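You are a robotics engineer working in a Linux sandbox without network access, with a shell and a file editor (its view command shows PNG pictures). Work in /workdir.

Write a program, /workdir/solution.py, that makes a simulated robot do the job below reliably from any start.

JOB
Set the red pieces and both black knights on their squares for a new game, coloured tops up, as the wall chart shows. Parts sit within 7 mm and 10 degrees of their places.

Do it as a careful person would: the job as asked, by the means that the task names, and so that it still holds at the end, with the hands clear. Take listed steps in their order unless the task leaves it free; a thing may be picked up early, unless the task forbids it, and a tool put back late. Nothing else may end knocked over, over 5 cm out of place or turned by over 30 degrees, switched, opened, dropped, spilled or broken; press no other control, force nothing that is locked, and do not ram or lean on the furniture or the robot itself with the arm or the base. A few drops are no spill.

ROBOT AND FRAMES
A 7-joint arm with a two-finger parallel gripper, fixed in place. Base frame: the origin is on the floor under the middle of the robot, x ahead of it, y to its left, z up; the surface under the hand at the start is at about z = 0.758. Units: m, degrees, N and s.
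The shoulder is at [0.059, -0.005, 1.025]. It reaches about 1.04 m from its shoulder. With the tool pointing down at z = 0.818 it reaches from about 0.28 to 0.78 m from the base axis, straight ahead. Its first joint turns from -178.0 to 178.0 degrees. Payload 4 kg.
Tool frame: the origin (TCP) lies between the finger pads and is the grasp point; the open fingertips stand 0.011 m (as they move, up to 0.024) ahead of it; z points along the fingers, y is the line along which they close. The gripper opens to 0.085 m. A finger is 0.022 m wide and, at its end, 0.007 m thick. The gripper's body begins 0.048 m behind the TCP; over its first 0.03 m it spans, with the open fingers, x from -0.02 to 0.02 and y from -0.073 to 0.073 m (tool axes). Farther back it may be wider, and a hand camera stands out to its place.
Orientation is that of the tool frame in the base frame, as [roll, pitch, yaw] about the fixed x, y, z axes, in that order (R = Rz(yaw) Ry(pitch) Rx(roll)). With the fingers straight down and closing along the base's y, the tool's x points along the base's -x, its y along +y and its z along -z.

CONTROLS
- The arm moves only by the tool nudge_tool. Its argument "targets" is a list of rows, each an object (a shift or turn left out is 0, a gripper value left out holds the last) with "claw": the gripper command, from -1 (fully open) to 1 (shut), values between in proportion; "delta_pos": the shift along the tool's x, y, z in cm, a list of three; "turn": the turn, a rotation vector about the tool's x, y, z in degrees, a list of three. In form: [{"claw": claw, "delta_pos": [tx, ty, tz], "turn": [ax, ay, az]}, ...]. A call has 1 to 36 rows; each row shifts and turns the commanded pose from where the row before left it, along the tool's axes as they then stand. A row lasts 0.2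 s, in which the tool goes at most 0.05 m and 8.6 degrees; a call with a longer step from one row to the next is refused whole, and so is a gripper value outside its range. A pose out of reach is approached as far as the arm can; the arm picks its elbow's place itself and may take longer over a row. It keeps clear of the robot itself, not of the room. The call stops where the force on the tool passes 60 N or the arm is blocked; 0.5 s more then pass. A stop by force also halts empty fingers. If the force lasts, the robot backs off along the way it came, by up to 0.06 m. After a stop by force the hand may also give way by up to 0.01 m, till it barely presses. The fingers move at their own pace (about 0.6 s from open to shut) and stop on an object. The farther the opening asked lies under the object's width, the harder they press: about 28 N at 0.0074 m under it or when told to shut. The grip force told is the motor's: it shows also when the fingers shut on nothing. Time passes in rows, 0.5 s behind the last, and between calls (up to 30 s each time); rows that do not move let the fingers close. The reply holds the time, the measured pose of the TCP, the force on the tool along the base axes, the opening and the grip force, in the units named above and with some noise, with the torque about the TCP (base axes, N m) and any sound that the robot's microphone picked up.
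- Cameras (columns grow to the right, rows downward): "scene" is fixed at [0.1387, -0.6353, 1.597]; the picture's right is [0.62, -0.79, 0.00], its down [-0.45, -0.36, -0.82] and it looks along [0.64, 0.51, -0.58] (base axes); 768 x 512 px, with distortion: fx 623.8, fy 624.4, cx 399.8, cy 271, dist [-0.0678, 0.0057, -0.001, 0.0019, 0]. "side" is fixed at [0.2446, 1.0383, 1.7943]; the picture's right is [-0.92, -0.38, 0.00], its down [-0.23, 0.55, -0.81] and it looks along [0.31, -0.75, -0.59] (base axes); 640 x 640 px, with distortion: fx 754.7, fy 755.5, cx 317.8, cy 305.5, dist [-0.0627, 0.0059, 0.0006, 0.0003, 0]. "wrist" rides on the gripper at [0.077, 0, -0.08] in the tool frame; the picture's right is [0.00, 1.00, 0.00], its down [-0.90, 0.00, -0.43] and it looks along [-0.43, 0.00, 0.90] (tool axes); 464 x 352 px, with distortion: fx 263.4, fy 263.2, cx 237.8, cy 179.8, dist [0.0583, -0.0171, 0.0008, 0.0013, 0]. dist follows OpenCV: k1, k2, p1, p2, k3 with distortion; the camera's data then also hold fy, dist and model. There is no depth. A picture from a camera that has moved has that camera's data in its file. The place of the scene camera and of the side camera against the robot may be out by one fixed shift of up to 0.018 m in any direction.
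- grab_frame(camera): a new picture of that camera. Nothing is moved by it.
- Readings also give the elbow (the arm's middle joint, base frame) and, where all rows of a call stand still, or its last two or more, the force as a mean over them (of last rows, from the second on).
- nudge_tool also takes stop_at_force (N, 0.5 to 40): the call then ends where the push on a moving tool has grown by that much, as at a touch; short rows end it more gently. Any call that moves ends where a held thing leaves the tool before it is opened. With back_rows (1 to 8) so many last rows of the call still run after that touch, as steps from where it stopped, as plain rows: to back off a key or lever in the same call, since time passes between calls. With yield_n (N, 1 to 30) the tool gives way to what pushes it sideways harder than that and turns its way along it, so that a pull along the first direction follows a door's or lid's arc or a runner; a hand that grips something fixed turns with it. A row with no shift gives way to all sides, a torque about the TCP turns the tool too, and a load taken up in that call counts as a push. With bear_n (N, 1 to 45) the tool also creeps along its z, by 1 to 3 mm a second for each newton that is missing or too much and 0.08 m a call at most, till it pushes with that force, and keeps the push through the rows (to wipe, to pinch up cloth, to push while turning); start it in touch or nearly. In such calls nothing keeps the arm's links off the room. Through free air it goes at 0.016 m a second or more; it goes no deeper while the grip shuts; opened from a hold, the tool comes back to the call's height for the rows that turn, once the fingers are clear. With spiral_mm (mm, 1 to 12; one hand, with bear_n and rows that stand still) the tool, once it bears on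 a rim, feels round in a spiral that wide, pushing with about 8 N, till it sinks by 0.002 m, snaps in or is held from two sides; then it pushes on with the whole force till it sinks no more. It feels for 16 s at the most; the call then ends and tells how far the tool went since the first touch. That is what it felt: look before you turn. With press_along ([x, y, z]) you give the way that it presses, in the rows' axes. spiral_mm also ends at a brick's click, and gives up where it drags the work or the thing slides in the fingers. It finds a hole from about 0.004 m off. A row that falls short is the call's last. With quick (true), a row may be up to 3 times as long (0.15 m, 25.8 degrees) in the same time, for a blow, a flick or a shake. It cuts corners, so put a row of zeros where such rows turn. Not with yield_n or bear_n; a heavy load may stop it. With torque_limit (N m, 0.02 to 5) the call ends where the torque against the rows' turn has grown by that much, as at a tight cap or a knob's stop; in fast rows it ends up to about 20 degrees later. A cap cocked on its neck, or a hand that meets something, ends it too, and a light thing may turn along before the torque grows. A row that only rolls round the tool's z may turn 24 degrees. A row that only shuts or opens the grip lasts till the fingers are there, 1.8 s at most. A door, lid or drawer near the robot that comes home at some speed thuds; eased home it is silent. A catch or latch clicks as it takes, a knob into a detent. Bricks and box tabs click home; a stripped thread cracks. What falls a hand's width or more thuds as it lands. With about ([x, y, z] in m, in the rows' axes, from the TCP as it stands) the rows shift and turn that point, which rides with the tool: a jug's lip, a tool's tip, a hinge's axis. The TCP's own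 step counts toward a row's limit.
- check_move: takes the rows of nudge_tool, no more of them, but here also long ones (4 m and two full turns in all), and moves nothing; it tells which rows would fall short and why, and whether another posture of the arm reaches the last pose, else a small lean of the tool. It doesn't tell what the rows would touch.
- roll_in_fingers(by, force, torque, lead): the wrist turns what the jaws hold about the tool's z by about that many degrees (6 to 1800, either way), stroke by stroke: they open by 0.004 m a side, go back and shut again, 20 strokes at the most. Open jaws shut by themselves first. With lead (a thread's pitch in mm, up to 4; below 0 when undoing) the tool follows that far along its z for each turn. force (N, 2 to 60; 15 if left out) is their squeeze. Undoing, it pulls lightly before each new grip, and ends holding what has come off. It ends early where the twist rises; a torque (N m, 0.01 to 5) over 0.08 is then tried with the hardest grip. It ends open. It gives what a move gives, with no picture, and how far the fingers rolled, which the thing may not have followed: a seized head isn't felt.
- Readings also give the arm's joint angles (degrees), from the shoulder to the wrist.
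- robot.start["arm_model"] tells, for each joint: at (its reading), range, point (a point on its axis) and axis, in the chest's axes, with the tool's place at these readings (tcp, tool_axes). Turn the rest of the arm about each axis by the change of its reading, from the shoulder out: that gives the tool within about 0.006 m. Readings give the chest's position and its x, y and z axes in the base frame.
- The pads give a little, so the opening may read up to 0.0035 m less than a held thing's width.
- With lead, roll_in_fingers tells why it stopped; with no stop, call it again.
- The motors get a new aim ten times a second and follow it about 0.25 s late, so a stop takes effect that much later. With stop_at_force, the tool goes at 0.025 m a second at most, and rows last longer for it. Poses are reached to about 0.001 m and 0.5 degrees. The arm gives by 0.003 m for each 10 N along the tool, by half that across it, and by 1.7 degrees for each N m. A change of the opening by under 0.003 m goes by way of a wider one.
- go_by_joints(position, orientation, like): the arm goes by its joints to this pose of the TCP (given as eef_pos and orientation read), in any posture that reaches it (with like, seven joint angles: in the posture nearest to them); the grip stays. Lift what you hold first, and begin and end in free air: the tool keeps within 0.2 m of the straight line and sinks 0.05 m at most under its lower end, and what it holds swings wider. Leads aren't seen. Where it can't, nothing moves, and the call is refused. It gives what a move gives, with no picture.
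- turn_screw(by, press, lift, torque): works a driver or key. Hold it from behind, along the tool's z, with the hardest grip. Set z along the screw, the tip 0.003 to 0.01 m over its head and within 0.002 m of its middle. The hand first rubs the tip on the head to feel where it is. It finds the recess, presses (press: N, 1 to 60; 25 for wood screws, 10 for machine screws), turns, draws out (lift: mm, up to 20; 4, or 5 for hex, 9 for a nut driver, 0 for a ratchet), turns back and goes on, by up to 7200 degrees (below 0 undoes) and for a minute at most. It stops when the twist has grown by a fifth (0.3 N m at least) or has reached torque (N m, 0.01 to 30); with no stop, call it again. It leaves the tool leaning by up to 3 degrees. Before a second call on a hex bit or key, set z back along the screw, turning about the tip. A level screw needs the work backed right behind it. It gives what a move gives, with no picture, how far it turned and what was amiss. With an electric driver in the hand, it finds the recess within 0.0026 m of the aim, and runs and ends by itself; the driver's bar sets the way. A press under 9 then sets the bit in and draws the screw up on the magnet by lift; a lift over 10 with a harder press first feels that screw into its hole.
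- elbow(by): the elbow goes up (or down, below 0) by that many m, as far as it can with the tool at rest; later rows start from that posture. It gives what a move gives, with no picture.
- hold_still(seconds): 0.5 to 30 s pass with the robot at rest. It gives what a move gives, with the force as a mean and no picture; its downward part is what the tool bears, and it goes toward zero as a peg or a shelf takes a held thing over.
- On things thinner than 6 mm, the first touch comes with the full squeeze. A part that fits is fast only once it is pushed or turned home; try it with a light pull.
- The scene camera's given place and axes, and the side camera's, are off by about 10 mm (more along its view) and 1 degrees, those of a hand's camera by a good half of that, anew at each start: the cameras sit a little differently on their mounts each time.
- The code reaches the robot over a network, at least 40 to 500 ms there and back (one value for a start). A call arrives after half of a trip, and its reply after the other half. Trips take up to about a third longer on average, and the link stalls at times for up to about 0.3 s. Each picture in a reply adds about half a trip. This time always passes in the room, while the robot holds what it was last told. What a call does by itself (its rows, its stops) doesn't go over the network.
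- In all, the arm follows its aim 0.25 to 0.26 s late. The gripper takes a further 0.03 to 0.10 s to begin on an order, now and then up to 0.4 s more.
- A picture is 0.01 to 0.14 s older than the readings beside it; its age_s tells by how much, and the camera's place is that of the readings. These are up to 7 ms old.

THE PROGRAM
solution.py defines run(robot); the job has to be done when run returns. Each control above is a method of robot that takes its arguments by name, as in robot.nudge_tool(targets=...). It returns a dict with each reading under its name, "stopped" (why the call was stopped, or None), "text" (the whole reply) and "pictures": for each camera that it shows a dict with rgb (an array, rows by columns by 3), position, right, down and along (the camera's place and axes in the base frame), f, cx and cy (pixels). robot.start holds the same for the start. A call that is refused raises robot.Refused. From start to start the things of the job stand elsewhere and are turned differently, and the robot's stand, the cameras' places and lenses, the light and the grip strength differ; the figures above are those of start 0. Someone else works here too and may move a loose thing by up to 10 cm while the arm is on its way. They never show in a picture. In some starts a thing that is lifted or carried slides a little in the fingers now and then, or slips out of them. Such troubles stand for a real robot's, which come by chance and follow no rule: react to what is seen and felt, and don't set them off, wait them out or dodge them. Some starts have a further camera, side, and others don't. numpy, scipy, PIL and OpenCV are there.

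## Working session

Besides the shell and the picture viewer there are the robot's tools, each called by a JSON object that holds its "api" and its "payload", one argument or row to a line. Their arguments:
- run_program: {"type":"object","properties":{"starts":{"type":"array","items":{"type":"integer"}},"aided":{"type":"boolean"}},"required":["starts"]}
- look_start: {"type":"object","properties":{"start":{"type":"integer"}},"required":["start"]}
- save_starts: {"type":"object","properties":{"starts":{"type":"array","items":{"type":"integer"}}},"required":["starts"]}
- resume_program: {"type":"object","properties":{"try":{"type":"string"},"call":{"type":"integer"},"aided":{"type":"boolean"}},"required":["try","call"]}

Start 0 reads:
time_s: 0.0
eef_pos: [0.4916, 0.1298, 1.0495]
orientation: [-180.0, 0.0, 180.0]
ft_force: [-0.4, -0.1, 0.6]
wrist_torque: [-0.02, 0.03, 0.0]
width: 0.0853
finger_force: 0.0
joint angles: [-13.5, 26.6, -47.9, 80.4, 19.7, 81.6, 145.8]
elbow: [0.2394, -0.0519, 1.4029]
chest position: [0.0001, -0.0, 1.0248]
chest axes: [[1.0, -0.0002, 0.0], [0.0002, 1.0, 0.0], [0.0, 0.0, 1.0]]
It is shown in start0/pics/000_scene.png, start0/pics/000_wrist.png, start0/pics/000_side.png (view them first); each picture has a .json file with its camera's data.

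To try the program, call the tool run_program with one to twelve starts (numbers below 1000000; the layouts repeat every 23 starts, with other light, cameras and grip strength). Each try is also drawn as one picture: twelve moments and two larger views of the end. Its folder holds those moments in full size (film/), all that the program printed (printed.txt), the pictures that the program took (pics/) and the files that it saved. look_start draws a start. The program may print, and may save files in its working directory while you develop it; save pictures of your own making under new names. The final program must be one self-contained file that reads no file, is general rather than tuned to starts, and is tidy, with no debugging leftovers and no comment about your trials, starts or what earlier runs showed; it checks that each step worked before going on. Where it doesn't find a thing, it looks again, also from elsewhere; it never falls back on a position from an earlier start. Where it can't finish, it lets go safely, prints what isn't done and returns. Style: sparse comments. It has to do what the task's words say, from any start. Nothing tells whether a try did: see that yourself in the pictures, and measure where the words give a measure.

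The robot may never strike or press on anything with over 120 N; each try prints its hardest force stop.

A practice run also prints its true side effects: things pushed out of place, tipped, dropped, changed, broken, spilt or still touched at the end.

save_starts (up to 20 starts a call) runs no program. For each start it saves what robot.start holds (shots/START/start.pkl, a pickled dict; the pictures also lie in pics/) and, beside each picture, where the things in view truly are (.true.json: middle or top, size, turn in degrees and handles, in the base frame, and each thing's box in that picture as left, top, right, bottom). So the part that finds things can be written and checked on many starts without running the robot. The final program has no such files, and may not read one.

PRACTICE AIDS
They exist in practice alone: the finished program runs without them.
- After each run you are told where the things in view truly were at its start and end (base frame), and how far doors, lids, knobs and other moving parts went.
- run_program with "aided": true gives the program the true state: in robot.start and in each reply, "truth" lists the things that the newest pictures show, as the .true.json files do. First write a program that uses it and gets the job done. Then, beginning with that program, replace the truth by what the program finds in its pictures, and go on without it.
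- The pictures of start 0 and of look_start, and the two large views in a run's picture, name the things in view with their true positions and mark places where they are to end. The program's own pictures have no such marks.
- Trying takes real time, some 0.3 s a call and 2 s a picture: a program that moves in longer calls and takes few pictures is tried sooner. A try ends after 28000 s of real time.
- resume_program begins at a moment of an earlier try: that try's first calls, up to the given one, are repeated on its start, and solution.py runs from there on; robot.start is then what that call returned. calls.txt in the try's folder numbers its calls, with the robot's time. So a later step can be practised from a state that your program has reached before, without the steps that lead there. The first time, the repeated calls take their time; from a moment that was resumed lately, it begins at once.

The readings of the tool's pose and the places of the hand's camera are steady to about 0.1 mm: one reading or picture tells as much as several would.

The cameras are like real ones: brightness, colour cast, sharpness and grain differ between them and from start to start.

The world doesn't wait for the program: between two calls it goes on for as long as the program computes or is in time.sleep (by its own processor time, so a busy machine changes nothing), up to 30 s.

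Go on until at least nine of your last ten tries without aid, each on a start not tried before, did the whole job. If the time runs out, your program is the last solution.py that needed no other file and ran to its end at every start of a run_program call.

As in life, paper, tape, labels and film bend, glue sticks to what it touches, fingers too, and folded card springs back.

```bash
cd /workdir; ls -laR . | head -50; cat start0/pics/*.json; nproc; free -g
```

```text
.:
total 16
drwxr-xr-x  4 agent agent 4096 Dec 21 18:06 .
drwxr-xr-x 22 root  root  4096 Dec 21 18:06 ..
drwxr-xr-x  2 agent agent 4096 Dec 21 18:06 pics
drwxr-xr-x  3 agent agent 4096 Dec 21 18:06 start0

./pics:
total 8
drwxr-xr-x 2 agent agent 4096 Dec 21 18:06 .
drwxr-xr-x 4 agent agent 4096 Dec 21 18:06 ..

./start0:
total 12
drwxr-xr-x 3 agent agent 4096 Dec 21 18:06 .
drwxr-xr-x 4 agent agent 4096 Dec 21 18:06 ..
drwxr-xr-x 2 agent agent 4096 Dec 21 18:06 pics

./start0/pics:
total 1340
drwxr-xr-x 2 agent agent   4096 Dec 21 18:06 .
drwxr-xr-x 3 agent agent   4096 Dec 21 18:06 ..
-rw-r--r-- 1 agent agent    275 Jan  1  1970 000_scene.json
-rw-r--r-- 1 agent agent 558255 Jan  1  1970 000_scene.png
-rw-r--r-- 1 agent agent    276 Jan  1  1970 000_side.json
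-rw-r--r-- 1 agent agent 569037 Jan  1  1970 000_side.png
-rw-r--r-- 1 agent agent    273 Jan  1  1970 000_wrist.json
-rw-r--r-- 1 agent agent 217725 Jan  1  1970 000_wrist.png
{"position": [0.1387, -0.6353, 1.597], "right": [0.6185, -0.7858, 0.0], "down": [-0.4519, -0.3557, -0.8181], "along": [0.6428, 0.506, -0.5751], "f": 623.8, "cx": 399.8, "cy": 271.0, "fy": 624.4, "dist": [-0.0678, 0.0057, -0.001, 0.0019, 0], "model": "radial", "age_s": 0.017}{"position": [0.2446, 1.0383, 1.7943], "right": [-0.9245, -0.3811, 0.0], "down": [-0.225, 0.5459, -0.8071], "along": [0.3075, -0.7462, -0.5905], "f": 754.7, "cx": 317.8, "cy": 305.5, "fy": 755.5, "dist": [-0.0627, 0.0059, 0.0006, 0.0003, 0], "model": "radial", "age_s": 0.046}{"position": [0.4143, 0.1294, 1.1286], "right": [0.0028, 1.0, 0.0008], "down": [0.9029, -0.003, 0.4297], "along": [0.4297, -0.0005, -0.9029], "f": 263.4, "cx": 237.8, "cy": 179.8, "fy": 263.2, "dist": [0.0583, -0.0171, 0.0008, 0.0013, 0], "model": "radial", "age_s": 0.023}2
               total        used        free      shared  buff/cache   available
Mem:               3           0           3           0           0           3
Swap:              0           0           0
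```

View /workdir/start0/pics/000_scene.png

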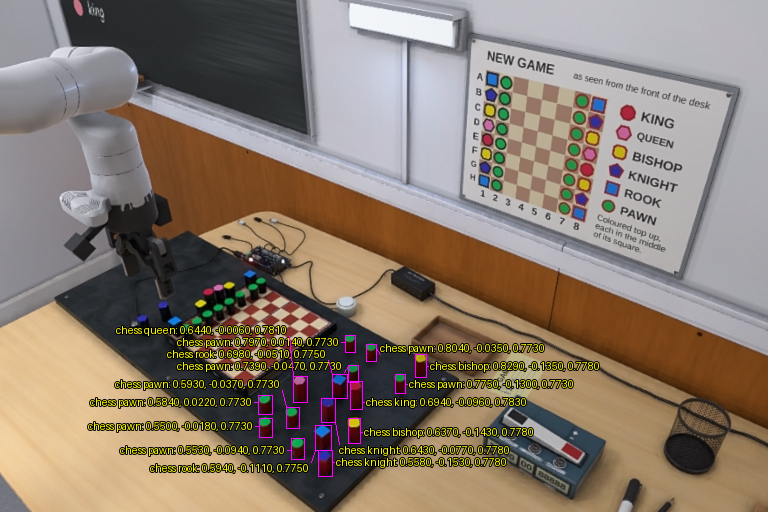

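View /workdir/start0/pics/000_wrist.png

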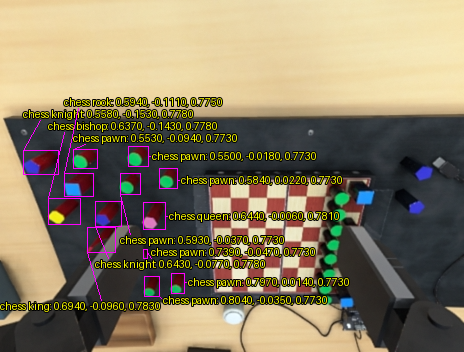

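View /workdir/start0/pics/000_side.png

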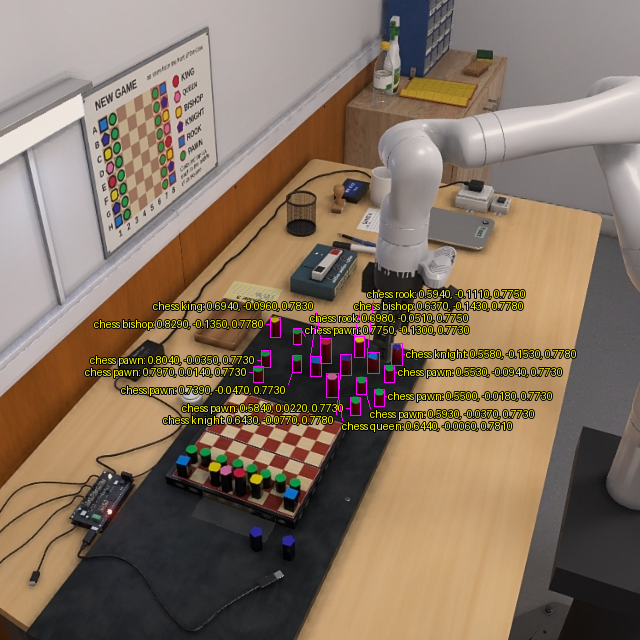

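{"api": "save_starts", "payload": {
  "starts": [0,1,2,3,4,5,6,7,8,9,10,11]
}}

```text
shots/0: start.pkl, pics/000_scene.true.json, pics/000_wrist.true.json, pics/000_side.true.json
shots/1: start.pkl, pics/000_scene.true.json, pics/000_wrist.true.json, pics/000_side.true.json
shots/2: start.pkl, pics/000_scene.true.json, pics/000_wrist.true.json, pics/000_side.true.json
shots/3: start.pkl, pics/000_scene.true.json, pics/000_wrist.true.json, pics/000_side.true.json
shots/4: start.pkl, pics/000_scene.true.json, pics/000_wrist.true.json, pics/000_side.true.json
shots/5: start.pkl, pics/000_scene.true.json, pics/000_wrist.true.json, pics/000_side.true.json
shots/6: start.pkl, pics/000_scene.true.json, pics/000_wrist.true.json, pics/000_side.true.json
shots/7: start.pkl, pics/000_scene.true.json, pics/000_wrist.true.json, pics/000_side.true.json
shots/8: start.pkl, pics/000_scene.true.json, pics/000_wrist.true.json, pics/000_side.true.json
shots/9: start.pkl, pics/000_scene.true.json, pics/000_wrist.true.json, pics/000_side.true.json
shots/10: start.pkl, pics/000_scene.true.json, pics/000_wrist.true.json, pics/000_side.true.json
shots/11: start.pkl, pics/000_scene.true.json, pics/000_wrist.true.json, pics/000_side.true.json
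```

```bash
cd /workdir; ls shots/0 shots/0/pics; cat shots/0/pics/000_scene.true.json; echo; python3 -c "
import pickle
s=pickle.load(open('shots/0/start.pkl','rb'))
for k,v in s.items():
    if k=='pictures':
        for c,p in v.items(): print(c,{a:(b if a!='rgb' else b.shape) for a,b in p.items()})
    else: print(k,repr(v))
"; python3 -c "import cv2,scipy,numpy,sys;print(cv2.__version__,scipy.__version__,numpy.__version__,sys.version)"; pip list 2>/dev/null
```

```text
shots/0:
pics
start.pkl

shots/0/pics:
000_scene.json
000_scene.png
000_scene.true.json
000_side.json
000_side.png
000_side.true.json
000_wrist.json
000_wrist.png
000_wrist.true.json
{"time_s": 0.0, "things": [{"name": "chess pawn", "centre": [0.775, -0.13, 0.773], "size": [0.018, 0.018, 0.03], "yaw": -83.0, "tilt": 0, "foot_top_z": [0.758, 0.787], "box": [395, 374, 405, 393]}, {"name": "chess pawn", "centre": [0.584, 0.022, 0.773], "size": [0.018, 0.018, 0.03], "yaw": -74.0, "tilt": 0, "foot_top_z": [0.758, 0.787], "box": [258, 395, 272, 414]}, {"name": "chess pawn", "centre": [0.797, 0.014, 0.773], "size": [0.018, 0.018, 0.03], "yaw": 114.0, "tilt": 0, "foot_top_z": [0.758, 0.787], "box": [345, 335, 355, 352]}, {"name": "chess pawn", "centre": [0.55, -0.018, 0.773], "size": [0.018, 0.018, 0.03], "yaw": 120.0, "tilt": 0, "foot_top_z": [0.758, 0.787], "box": [259, 418, 272, 437]}, {"name": "chess pawn", "centre": [0.553, -0.094, 0.773], "size": [0.018, 0.018, 0.03], "yaw": 131.0, "tilt": 0, "foot_top_z": [0.758, 0.787], "box": [291, 438, 304, 459]}, {"name": "chess pawn", "centre": [0.739, -0.047, 0.773], "size": [0.018, 0.018, 0.03], "yaw": -30.0, "tilt": 0, "foot_top_z": [0.758, 0.787], "box": [348, 365, 358, 382]}, {"name": "chess pawn", "centre": [0.804, -0.035, 0.773], "size": [0.018, 0.018, 0.03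], "yaw": 175.0, "tilt": 0, "foot_top_z": [0.758, 0.787], "box": [366, 344, 376, 361]}, {"name": "chess pawn", "centre": [0.593, -0.037, 0.773], "size": [0.018, 0.018, 0.03], "yaw": -58.0, "tilt": 0, "foot_top_z": [0.758, 0.787], "box": [286, 407, 299, 428]}, {"name": "chess rook", "centre": [0.698, -0.051, 0.775], "size": [0.019, 0.019, 0.035], "yaw": -170.0, "tilt": 0, "foot_top_z": [0.758, 0.793], "box": [332, 374, 347, 398]}, {"name": "chess knight", "centre": [0.643, -0.077, 0.778], "size": [0.021, 0.02, 0.04], "yaw": -22.0, "tilt": 0, "foot_top_z": [0.758, 0.798], "box": [321, 398, 335, 422]}, {"name": "chess bishop", "centre": [0.637, -0.143, 0.778], "size": [0.018, 0.018, 0.04], "yaw": 134.0, "tilt": 0, "foot_top_z": [0.758, 0.798], "box": [348, 418, 360, 443]}, {"name": "chess queen", "centre": [0.644, -0.006, 0.781], "size": [0.021, 0.018, 0.046], "yaw": -160.0, "tilt": 0, "foot_top_z": [0.758, 0.804], "box": [293, 376, 307, 402]}, {"name": "chess king", "centre": [0.694, -0.096, 0.783], "size": [0.019, 0.019, 0.051], "yaw": -36.0, "tilt": 0, "foot_top_z": [0.758, 0.809], "box": [350, 381, 362, 409]}, {"name": "chess bishop", "centre": [0.829, -0.135, 0.778], "size": [0.018, 0.018, 0.04], "yaw": -123.0, "tilt": 0, "foot_top_z": [0.758, 0.798], "box": [415, 354, 426, 377]}, {"name": "chess knight", "centre": [0.558, -0.153, 0.778], "size": [0.021, 0.02, 0.04], "yaw": -135.0, "tilt": 0, "foot_top_z": [0.758, 0.798], "box": [318, 450, 332, 476]}, {"name": "chess rook", "centre": [0.594, -0.111, 0.775], "size": [0.019, 0.019, 0.035], "yaw": -93.0, "tilt": 0, "foot_top_z": [0.758, 0.793], "box": [315, 425, 331, 450]}]}
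stopped None
text 'time_s: 0.0\neef_pos: [0.4916, 0.1298, 1.0495]\norientation: [-180.0, 0.0, 180.0]\nft_force: [-0.4, -0.1, 0.6]\nwrist_torque: [-0.02, 0.03, 0.0]\nwidth: 0.0853\nfinger_force: 0.0\njoint angles: [-13.5, 26.6, -47.9, 80.4, 19.7, 81.6, 145.8]\nelbow: [0.2394, -0.0519, 1.4029]\nchest position: [0.0001, -0.0, 1.0248]\nchest axes: [[1.0, -0.0002, 0.0], [0.0002, 1.0, 0.0], [0.0, 0.0, 1.0]]'
time_s 0.0
eef_pos [0.4916, 0.1298, 1.0495]
orientation [-180.0, 0.0, 180.0]
ft_force [-0.4, -0.1, 0.6]
wrist_torque [-0.02, 0.03, 0.0]
width 0.0853
finger_force 0.0
joint angles [-13.5, 26.6, -47.9, 80.4, 19.7, 81.6, 145.8]
elbow [0.2394, -0.0519, 1.4029]
chest position [0.0001, -0.0, 1.0248]
chest axes [[1.0, -0.0002, 0.0], [0.0002, 1.0, 0.0], [0.0, 0.0, 1.0]]
scene {'position': array([ 0.1387, -0.6353,  1.597 ]), 'right': array([ 0.6185, -0.7858,  0.    ]), 'down': array([-0.4519, -0.3557, -0.8181]), 'along': array([ 0.6428,  0.506 , -0.5751]), 'f': 623.8, 'cx': 399.8, 'cy': 271.0, 'fy': 624.4, 'dist': array([-0.0678,  0.0057, -0.001 ,  0.0019,  0.    ]), 'model': 'radial', 'age_s': 0.017, 'rgb': (512, 768, 3)}
wrist {'position': array([0.4143, 0.1294, 1.1286]), 'right': array([2.8e-03, 1.0e+00, 8.0e-04]), 'down': array([ 0.9029, -0.003 ,  0.4297]), 'along': array([ 4.297e-01, -5.000e-04, -9.029e-01]), 'f': 263.4, 'cx': 237.8, 'cy': 179.8, 'fy': 263.2, 'dist': array([ 0.0583, -0.0171,  0.0008,  0.0013,  0.    ]), 'model': 'radial', 'age_s': 0.023, 'rgb': (352, 464, 3)}
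side {'position': array([0.2446, 1.0383, 1.7943]), 'right': array([-0.9245, -0.3811,  0.    ]), 'down': array([-0.225 ,  0.5459, -0.8071]), 'along': array([ 0.3075, -0.7462, -0.5905]), 'f': 754.7, 'cx': 317.8, 'cy': 305.5, 'fy': 755.5, 'dist': array([-0.0627,  0.0059,  0.0006,  0.0003,  0.    ]), 'model': 'radial', 'age_s': 0.046, 'rgb': (640, 640, 3)}
arm_model {'at': [-13.46, 26.62, -47.89, 80.39, 19.66, 81.56, 145.75], 'range': [[-175.0, 175.0], [-126.0, 126.0], [-175.0, 175.0], [2.0, 145.0], [-175.0, 175.0], [-117.0, 117.0], [-175.0, 175.0]], 'point': [[0.06, 0.0, -0.1284], [0.0587, -0.0052, 0.0], [0.1489, -0.0334, 0.1881], [0.2375, -0.0502, 0.3783], [0.4048, 0.0709, 0.3498], [0.4913, 0.13, 0.3342], [0.4913, 0.1301, 0.1667]], 'axis': [[0.0, 0.0, 1.0], [0.2328, 0.9725, 0.0], [-0.4357, 0.1043, -0.894], [-0.4889, 0.8065, 0.3323], [-0.8178, -0.5564, 0.147], [-0.5625, 0.8268, -0.0005], [-0.0001, 0.0006, 1.0]], 'slides': [False, False, False, False, False, False, False], 'tcp': [0.4913, 0.13, 0.0247], 'tool_axes': [[-1.0, 0.0002, -0.0001], [0.0002, 1.0, -0.0006], [0.0001, -0.0006, -1.0]]}
4.12.0 1.16.1 2.3.5 3.13.15 (main, Aug  5 2026, 12:25:43) [GCC 15.3.0]
```

{"api": "save_starts", "payload": {
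  "starts": [12,13,14,15,16,17,18,19,20,21,22]
}}

```text
shots/12: start.pkl, pics/000_scene.true.json, pics/000_wrist.true.json, pics/000_side.true.json
shots/13: start.pkl, pics/000_scene.true.json, pics/000_wrist.true.json, pics/000_side.true.json
shots/14: start.pkl, pics/000_scene.true.json, pics/000_wrist.true.json, pics/000_side.true.json
shots/15: start.pkl, pics/000_scene.true.json, pics/000_wrist.true.json, pics/000_side.true.json
shots/16: start.pkl, pics/000_scene.true.json, pics/000_wrist.true.json, pics/000_side.true.json
shots/17: start.pkl, pics/000_scene.true.json, pics/000_wrist.true.json, pics/000_side.true.json
shots/18: start.pkl, pics/000_scene.true.json, pics/000_wrist.true.json, pics/000_side.true.json
shots/19: start.pkl, pics/000_scene.true.json, pics/000_wrist.true.json, pics/000_side.true.json
shots/20: start.pkl, pics/000_scene.true.json, pics/000_wrist.true.json, pics/000_side.true.json
shots/21: start.pkl, pics/000_scene.true.json, pics/000_wrist.true.json, pics/000_side.true.json
shots/22: start.pkl, pics/000_scene.true.json, pics/000_wrist.true.json, pics/000_side.true.json
```

```bash
cd /workdir; mkdir -p v; cat > mont.py <<'E'
import cv2,numpy as np,pickle,json
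for cam,cols,rng in [('wrist',4,range(0,12)),('wrist',4,range(12,23)),('scene',2,range(0,6)),('scene',2,range(6,12)),('scene',2,range(12,18)),('scene',2,range(18,23))]:
    ims=[]
    for i in rng:
        s=pickle.load(open(f'shots/{i}/start.pkl','rb'))
        im=s['pictures'][cam]['rgb'][:,:,::-1].copy() if 'pictures' in s else s[cam]['rgb'][:,:,::-1].copy()
        cv2.putText(im,str(i),(5,25),0,0.8,(0,0,255),2)
        ims.append(im)
    H=max(i.shape[0] for i in ims);W=max(i.shape[1] for i in ims)
    ims=[cv2.copyMakeBorder(i,0,H-i.shape[0],0,W-i.shape[1],0) for i in ims]
    while len(ims)%cols: ims.append(np.zeros_like(ims[0]))
    cv2.imwrite(f'v/m_{cam}_{rng[0]}.png',np.vstack([np.hstack(ims[k:k+cols]) for k in range(0,len(ims),cols)]))
for i in range(23):
    s=pickle.load(open(f'shots/{i}/start.pkl','rb'))
    print(i,s['eef_pos'],s['orientation'],s['chest position'],{c:(p['rgb'].shape,p['f']) for c,p in s['pictures'].items()})
    th={}
    for c in ['scene','wrist','side']:
        for t in json.load(open(f'shots/{i}/pics/000_{c}.true.json'))['things']:
            th[tuple(t['centre'])]=t
    P=np.array(list(th));print('   ',len(th),P.min(0),P.max(0),set(t['name'] for t in th.values())-{'chess pawn','chess rook','chess knight','chess bishop','chess queen','chess king'},set(t['tilt'] for t in th.values()),min(t['foot_top_z'][0] for t in th.values()), 'mind',np.sort(np.linalg.norm(P[:,None,:2]-P[None,:,:2],axis=2)+np.eye(len(P)),axis=None)[0].round(4),'rmax',np.hypot(P[:,0],P[:,1]).max().round(3))
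E
python3 mont.py
```

```text
0 [0.4916, 0.1298, 1.0495] [-180.0, 0.0, 180.0] [0.0001, -0.0, 1.0248] {'scene': ((512, 768, 3), 623.8), 'wrist': ((352, 464, 3), 263.4), 'side': ((640, 640, 3), 754.7)}
    16 [ 0.55  -0.153  0.773] [0.829 0.022 0.783] set() {0} 0.758 mind 0.0412 rmax 0.84
1 [0.426, 0.1731, 1.0856] [-180.0, 0.0, -180.0] [-0.0001, -0.0001, 1.0246] {'scene': ((512, 768, 3), 624.5), 'wrist': ((352, 464, 3), 263.4), 'side': ((640, 640, 3), 543.0)}
    16 [ 0.521 -0.118  0.773] [0.834 0.069 0.783] set() {0} 0.758 mind 0.0399 rmax 0.836
2 [0.2054, 0.3151, 1.0977] [-180.0, 0.0, 180.0] [-0.0, 0.0001, 1.0248] {'scene': ((512, 768, 3), 640.9), 'wrist': ((352, 464, 3), 263.4), 'side': ((640, 640, 3), 635.8)}
    16 [ 0.532 -0.067  0.773] [0.817 0.116 0.783] set() {0} 0.758 mind 0.0383 rmax 0.821
3 [0.4599, 0.0016, 1.1003] [180.0, 0.0, -180.0] [0.0002, -0.0001, 1.0246] {'scene': ((512, 768, 3), 551.7), 'wrist': ((352, 464, 3), 263.4), 'side': ((640, 640, 3), 727.8)}
    16 [ 0.522 -0.215  0.773] [ 0.832 -0.026  0.783] set() {0} 0.758 mind 0.0453 rmax 0.835
4 [0.4435, 0.1214, 1.1122] [-180.0, 0.0, -180.0] [-0.0, -0.0002, 1.0249] {'scene': ((512, 768, 3), 676.6), 'wrist': ((352, 464, 3), 263.4), 'side': ((640, 640, 3), 767.1)}
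    16 [ 0.522 -0.154  0.773] [0.825 0.024 0.783] set() {0} 0.758 mind 0.0444 rmax 0.825
5 [0.4359, 0.1465, 1.0523] [-180.0, 0.0, -180.0] [0.0001, -0.0001, 1.0248] {'scene': ((512, 768, 3), 583.6), 'wrist': ((352, 464, 3), 263.4), 'side': ((640, 640, 3), 771.6)}
    16 [ 0.53  -0.148  0.773] [0.832 0.025 0.783] set() {0} 0.758 mind 0.0408 rmax 0.832
6 [0.3072, 0.3423, 1.0038] [-180.0, 0.0, 180.0] [0.0, 0.0001, 1.0249] {'scene': ((512, 768, 3), 545.0), 'wrist': ((352, 464, 3), 263.4), 'side': ((640, 640, 3), 576.9)}
    16 [ 0.532 -0.069  0.773] [0.836 0.115 0.783] set() {0} 0.758 mind 0.046 rmax 0.844
7 [0.5299, -0.1205, 1.0095] [-180.0, 0.0, -180.0] [0.0002, -0.0002, 1.0248] {'scene': ((512, 768, 3), 560.0), 'wrist': ((352, 464, 3), 263.4), 'side': ((640, 640, 3), 594.8)}
    16 [ 0.528 -0.16   0.773] [0.818 0.013 0.783] set() {0} 0.758 mind 0.0432 rmax 0.82
8 [0.4454, 0.1145, 1.0688] [-180.0, 0.0, -180.0] [0.0, 0.0001, 1.0248] {'scene': ((512, 768, 3), 578.2), 'wrist': ((352, 464, 3), 263.4), 'side': ((640, 640, 3), 600.2)}
    16 [ 0.524 -0.073  0.773] [0.822 0.118 0.783] set() {0} 0.758 mind 0.0383 rmax 0.823
9 [0.4563, 0.0558, 1.0637] [-180.0, 0.0, 180.0] [-0.0002, 0.0, 1.0248] {'scene': ((512, 768, 3), 584.3), 'wrist': ((352, 464, 3), 263.4), 'side': ((640, 640, 3), 649.1)}
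    16 [ 0.551 -0.154  0.773] [0.821 0.037 0.783] set() {0} 0.758 mind 0.0331 rmax 0.822
10 [0.4575, -0.2932, 1.0444] [-180.0, 0.0, 180.0] [-0.0001, 0.0, 1.0248] {'scene': ((512, 768, 3), 605.8), 'wrist': ((352, 464, 3), 263.4), 'side': ((640, 640, 3), 706.3)}
    16 [ 0.547 -0.172  0.773] [0.801 0.022 0.783] set() {0} 0.758 mind 0.043 rmax 0.804
11 [0.4071, -0.3243, 1.1026] [-180.0, 0.0, -180.0] [0.0003, 0.0003, 1.0248] {'scene': ((512, 768, 3), 606.9), 'wrist': ((352, 464, 3), 263.4), 'side': ((640, 640, 3), 828.1)}
    16 [ 0.553 -0.209  0.773] [ 0.828 -0.01   0.783] set() {0} 0.758 mind 0.0421 rmax 0.839
12 [0.3178, 0.3323, 1.0413] [-180.0, 0.0, -180.0] [0.0, 0.0001, 1.0248] {'scene': ((512, 768, 3), 628.7), 'wrist': ((352, 464, 3), 263.4), 'side': ((640, 640, 3), 612.5)}
    16 [ 0.533 -0.155  0.773] [0.828 0.025 0.783] set() {0} 0.758 mind 0.042 rmax 0.828
13 [0.3994, -0.2279, 1.1131] [-180.0, 0.0, -180.0] [0.0, 0.0001, 1.0247] {'scene': ((512, 768, 3), 536.3), 'wrist': ((352, 464, 3), 263.4), 'side': ((640, 640, 3), 828.1)}
    16 [ 0.529 -0.07   0.773] [0.812 0.11  0.783] set() {0} 0.758 mind 0.0362 rmax 0.816
14 [0.333, -0.3172, 1.1014] [180.0, 0.0, -180.0] [0.0, 0.0001, 1.0247] {'scene': ((512, 768, 3), 553.8), 'wrist': ((352, 464, 3), 263.4), 'side': ((640, 640, 3), 585.5)}
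    16 [ 0.52  -0.221  0.773] [ 0.834 -0.014  0.783] set() {0} 0.758 mind 0.0395 rmax 0.841
15 [0.4193, -0.156, 1.0953] [-180.0, 0.0, 180.0] [0.0001, -0.0002, 1.025] {'scene': ((512, 768, 3), 566.7), 'wrist': ((352, 464, 3), 263.4), 'side': ((640, 640, 3), 743.7)}
    16 [ 0.528 -0.172  0.773] [0.833 0.024 0.783] set() {0} 0.758 mind 0.0418 rmax 0.837
16 [0.5434, -0.0096, 1.0147] [-180.0, 0.0, 180.0] [0.0001, 0.0001, 1.0248] {'scene': ((512, 768, 3), 542.6), 'wrist': ((352, 464, 3), 263.4), 'side': ((640, 640, 3), 708.8)}
    16 [ 0.539 -0.169  0.773] [0.825 0.012 0.783] set() {0} 0.758 mind 0.038 rmax 0.829
17 [0.4336, -0.1532, 1.102] [-180.0, 0.0, 179.9] [-0.0001, 0.0001, 1.0247] {'scene': ((512, 768, 3), 562.3), 'wrist': ((352, 464, 3), 263.4), 'side': ((640, 640, 3), 728.5)}
    16 [ 0.536 -0.16   0.773] [0.811 0.015 0.783] set() {0} 0.758 mind 0.0385 rmax 0.813
18 [0.4597, -0.0051, 1.025] [-180.0, 0.0, -180.0] [0.0, 0.0001, 1.0247] {'scene': ((512, 768, 3), 676.6), 'wrist': ((352, 464, 3), 263.4), 'side': ((640, 640, 3), 609.3)}
    16 [ 0.562 -0.17   0.773] [0.814 0.023 0.783] set() {0} 0.758 mind 0.041 rmax 0.814
19 [0.4596, -0.0016, 1.0865] [180.0, 0.0, -180.0] [-0.0001, 0.0001, 1.025] {'scene': ((512, 768, 3), 553.9), 'wrist': ((352, 464, 3), 263.4), 'side': ((640, 640, 3), 565.7)}
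    16 [ 0.541 -0.103  0.773] [0.833 0.07  0.783] set() {0} 0.758 mind 0.0422 rmax 0.833
20 [0.3843, -0.2527, 1.1128] [-180.0, 0.0, -180.0] [0.0002, -0.0001, 1.0248] {'scene': ((512, 768, 3), 676.6), 'wrist': ((352, 464, 3), 263.4), 'side': ((640, 640, 3), 580.5)}
    16 [ 0.524 -0.213  0.773] [ 0.814 -0.029  0.783] set() {0} 0.758 mind 0.0393 rmax 0.832
21 [0.4544, -0.0659, 1.0604] [-180.0, 0.0, 180.0] [-0.0, -0.0001, 1.0249] {'scene': ((512, 768, 3), 676.6), 'wrist': ((352, 464, 3), 263.4), 'side': ((640, 640, 3), 550.8)}
    16 [ 0.549 -0.172  0.773] [0.835 0.019 0.783] set() {0} 0.758 mind 0.0404 rmax 0.836
22 [0.4274, 0.0246, 1.0852] [-180.0, 0.0, 179.9] [0.0001, -0.0001, 1.0247] {'scene': ((512, 768, 3), 489.4), 'wrist': ((352, 464, 3), 263.4), 'side': ((640, 640, 3), 755.7)}
    16 [ 0.533 -0.167  0.773] [0.834 0.023 0.783] set() {0} 0.758 mind 0.0396 rmax 0.834
```

View /workdir/v/m_wrist_0.png

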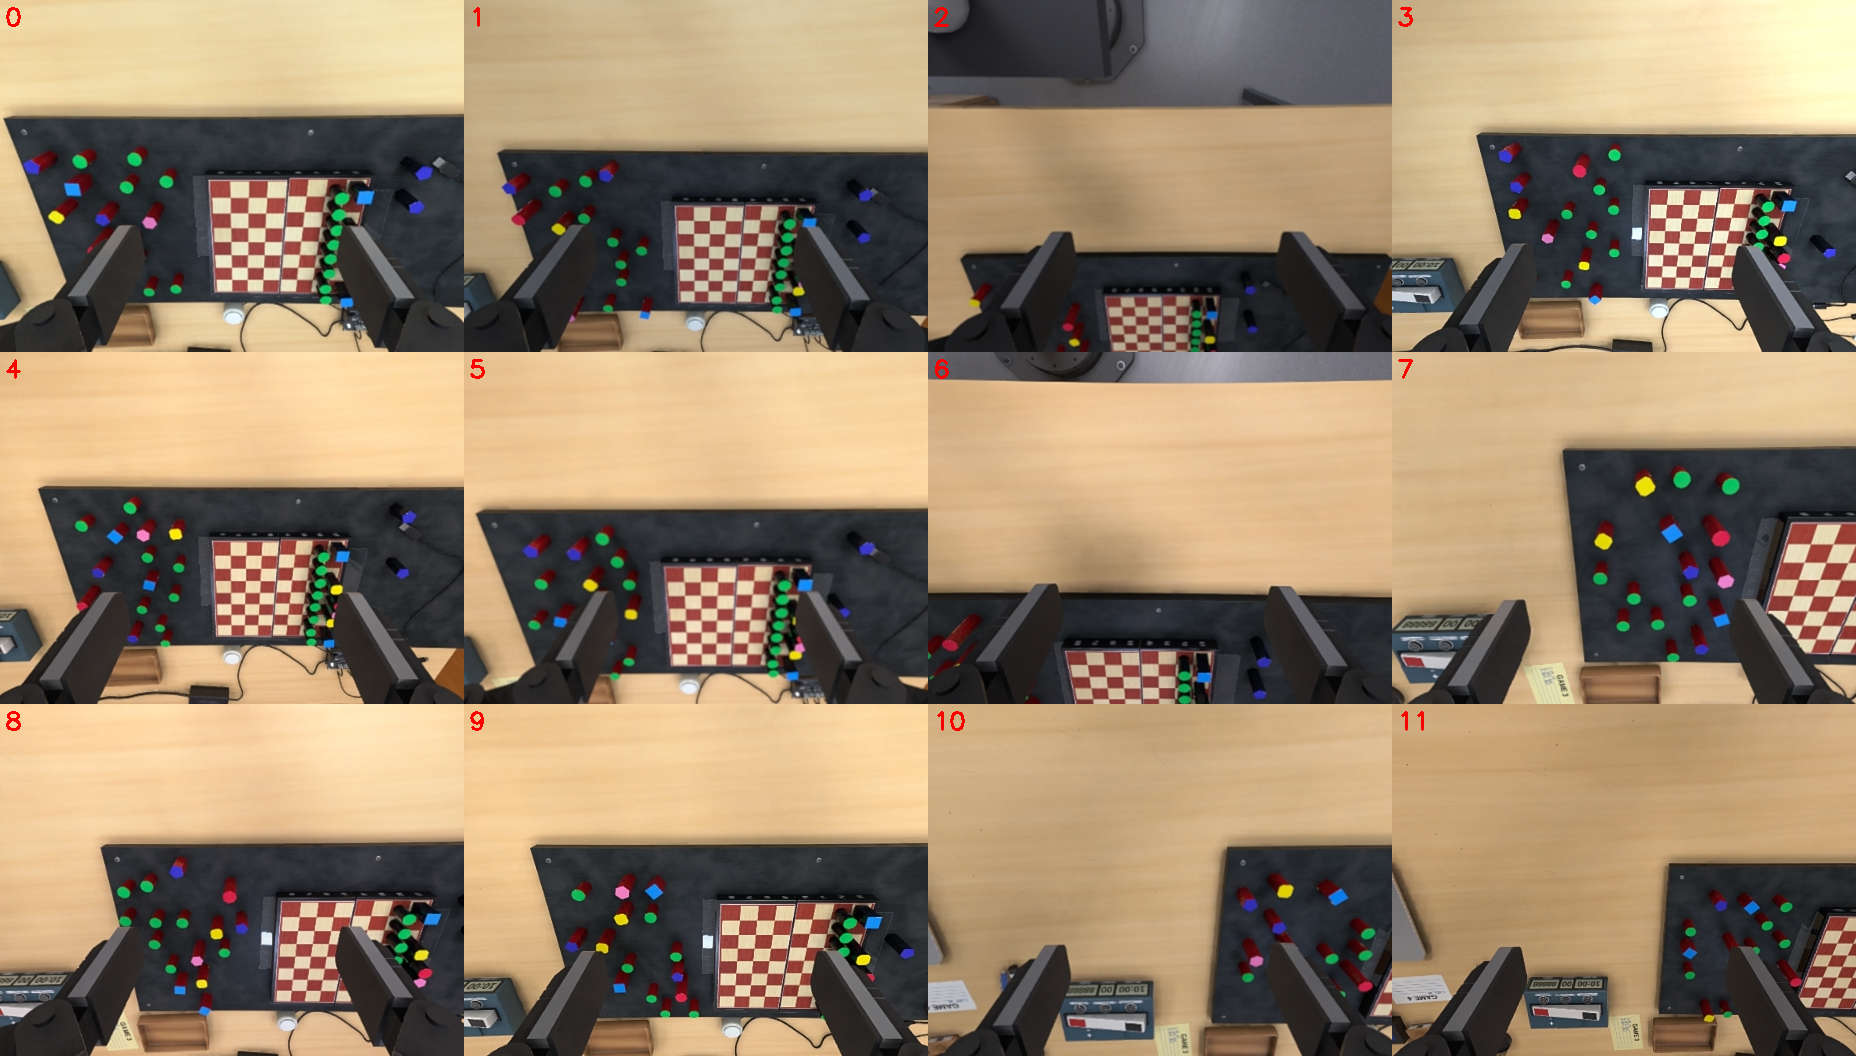

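View /workdir/v/m_scene_0.png

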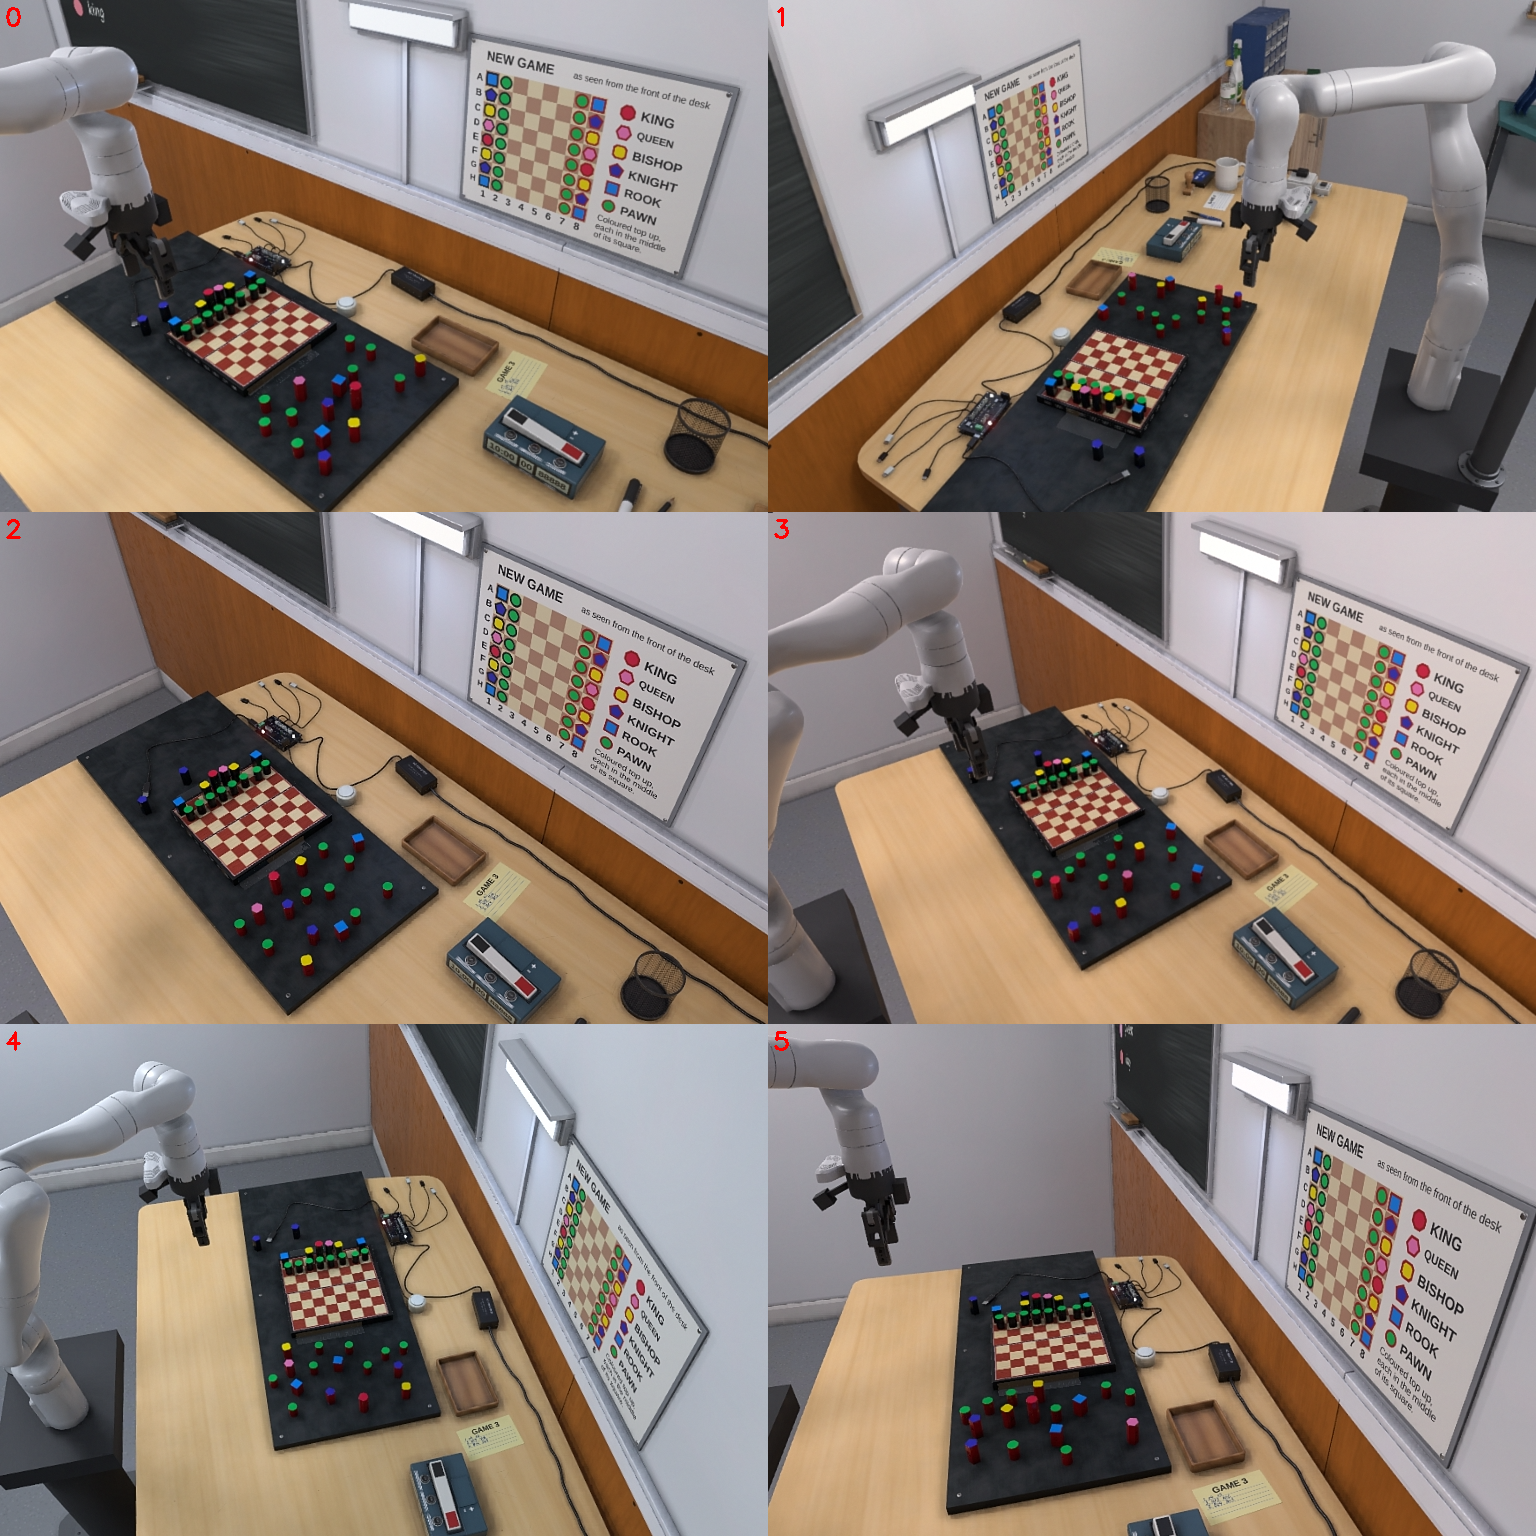

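View /workdir/v/m_scene_6.png

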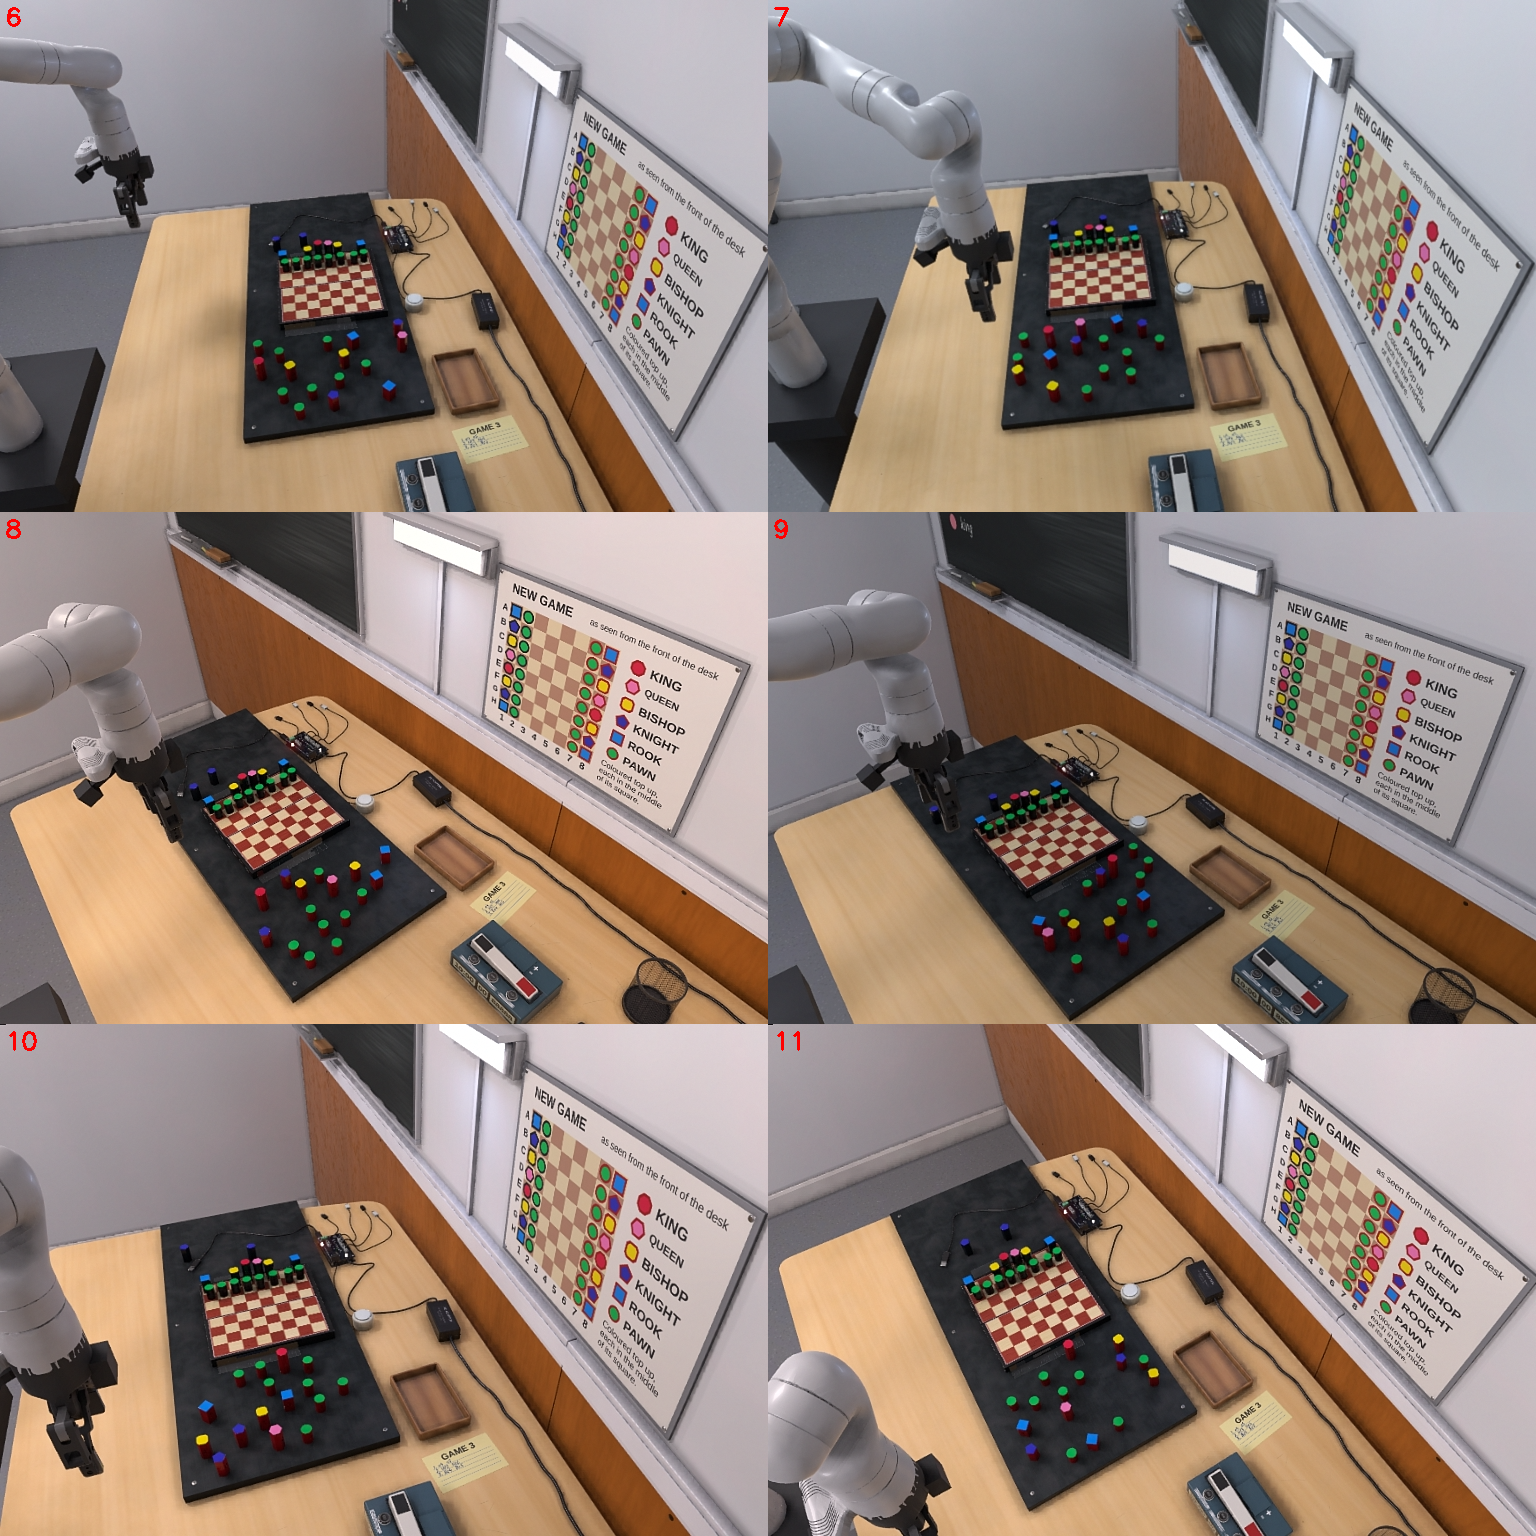

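```bash
cd /workdir; python3 -c "
import cv2,numpy as np
a=cv2.imread('shots/0/pics/000_scene.png')[30:290,450:750]
b=cv2.imread('shots/0/pics/000_side.png')[380:580,140:370]
a=cv2.resize(a,None,fx=3,fy=3,interpolation=cv2.INTER_CUBIC);b=cv2.resize(b,(897,780),interpolation=cv2.INTER_CUBIC)
cv2.imwrite('v/a.png',np.hstack([a,b]))
ims=[cv2.resize(cv2.imread(f'shots/{i}/pics/000_scene.png'),(512,341),interpolation=cv2.INTER_AREA) for i in list(range(12,23))+[0]]
cv2.imwrite('v/b.png',np.vstack([np.hstack(ims[k:k+3]) for k in range(0,12,3)]))
"
```

```text
(no output)
```

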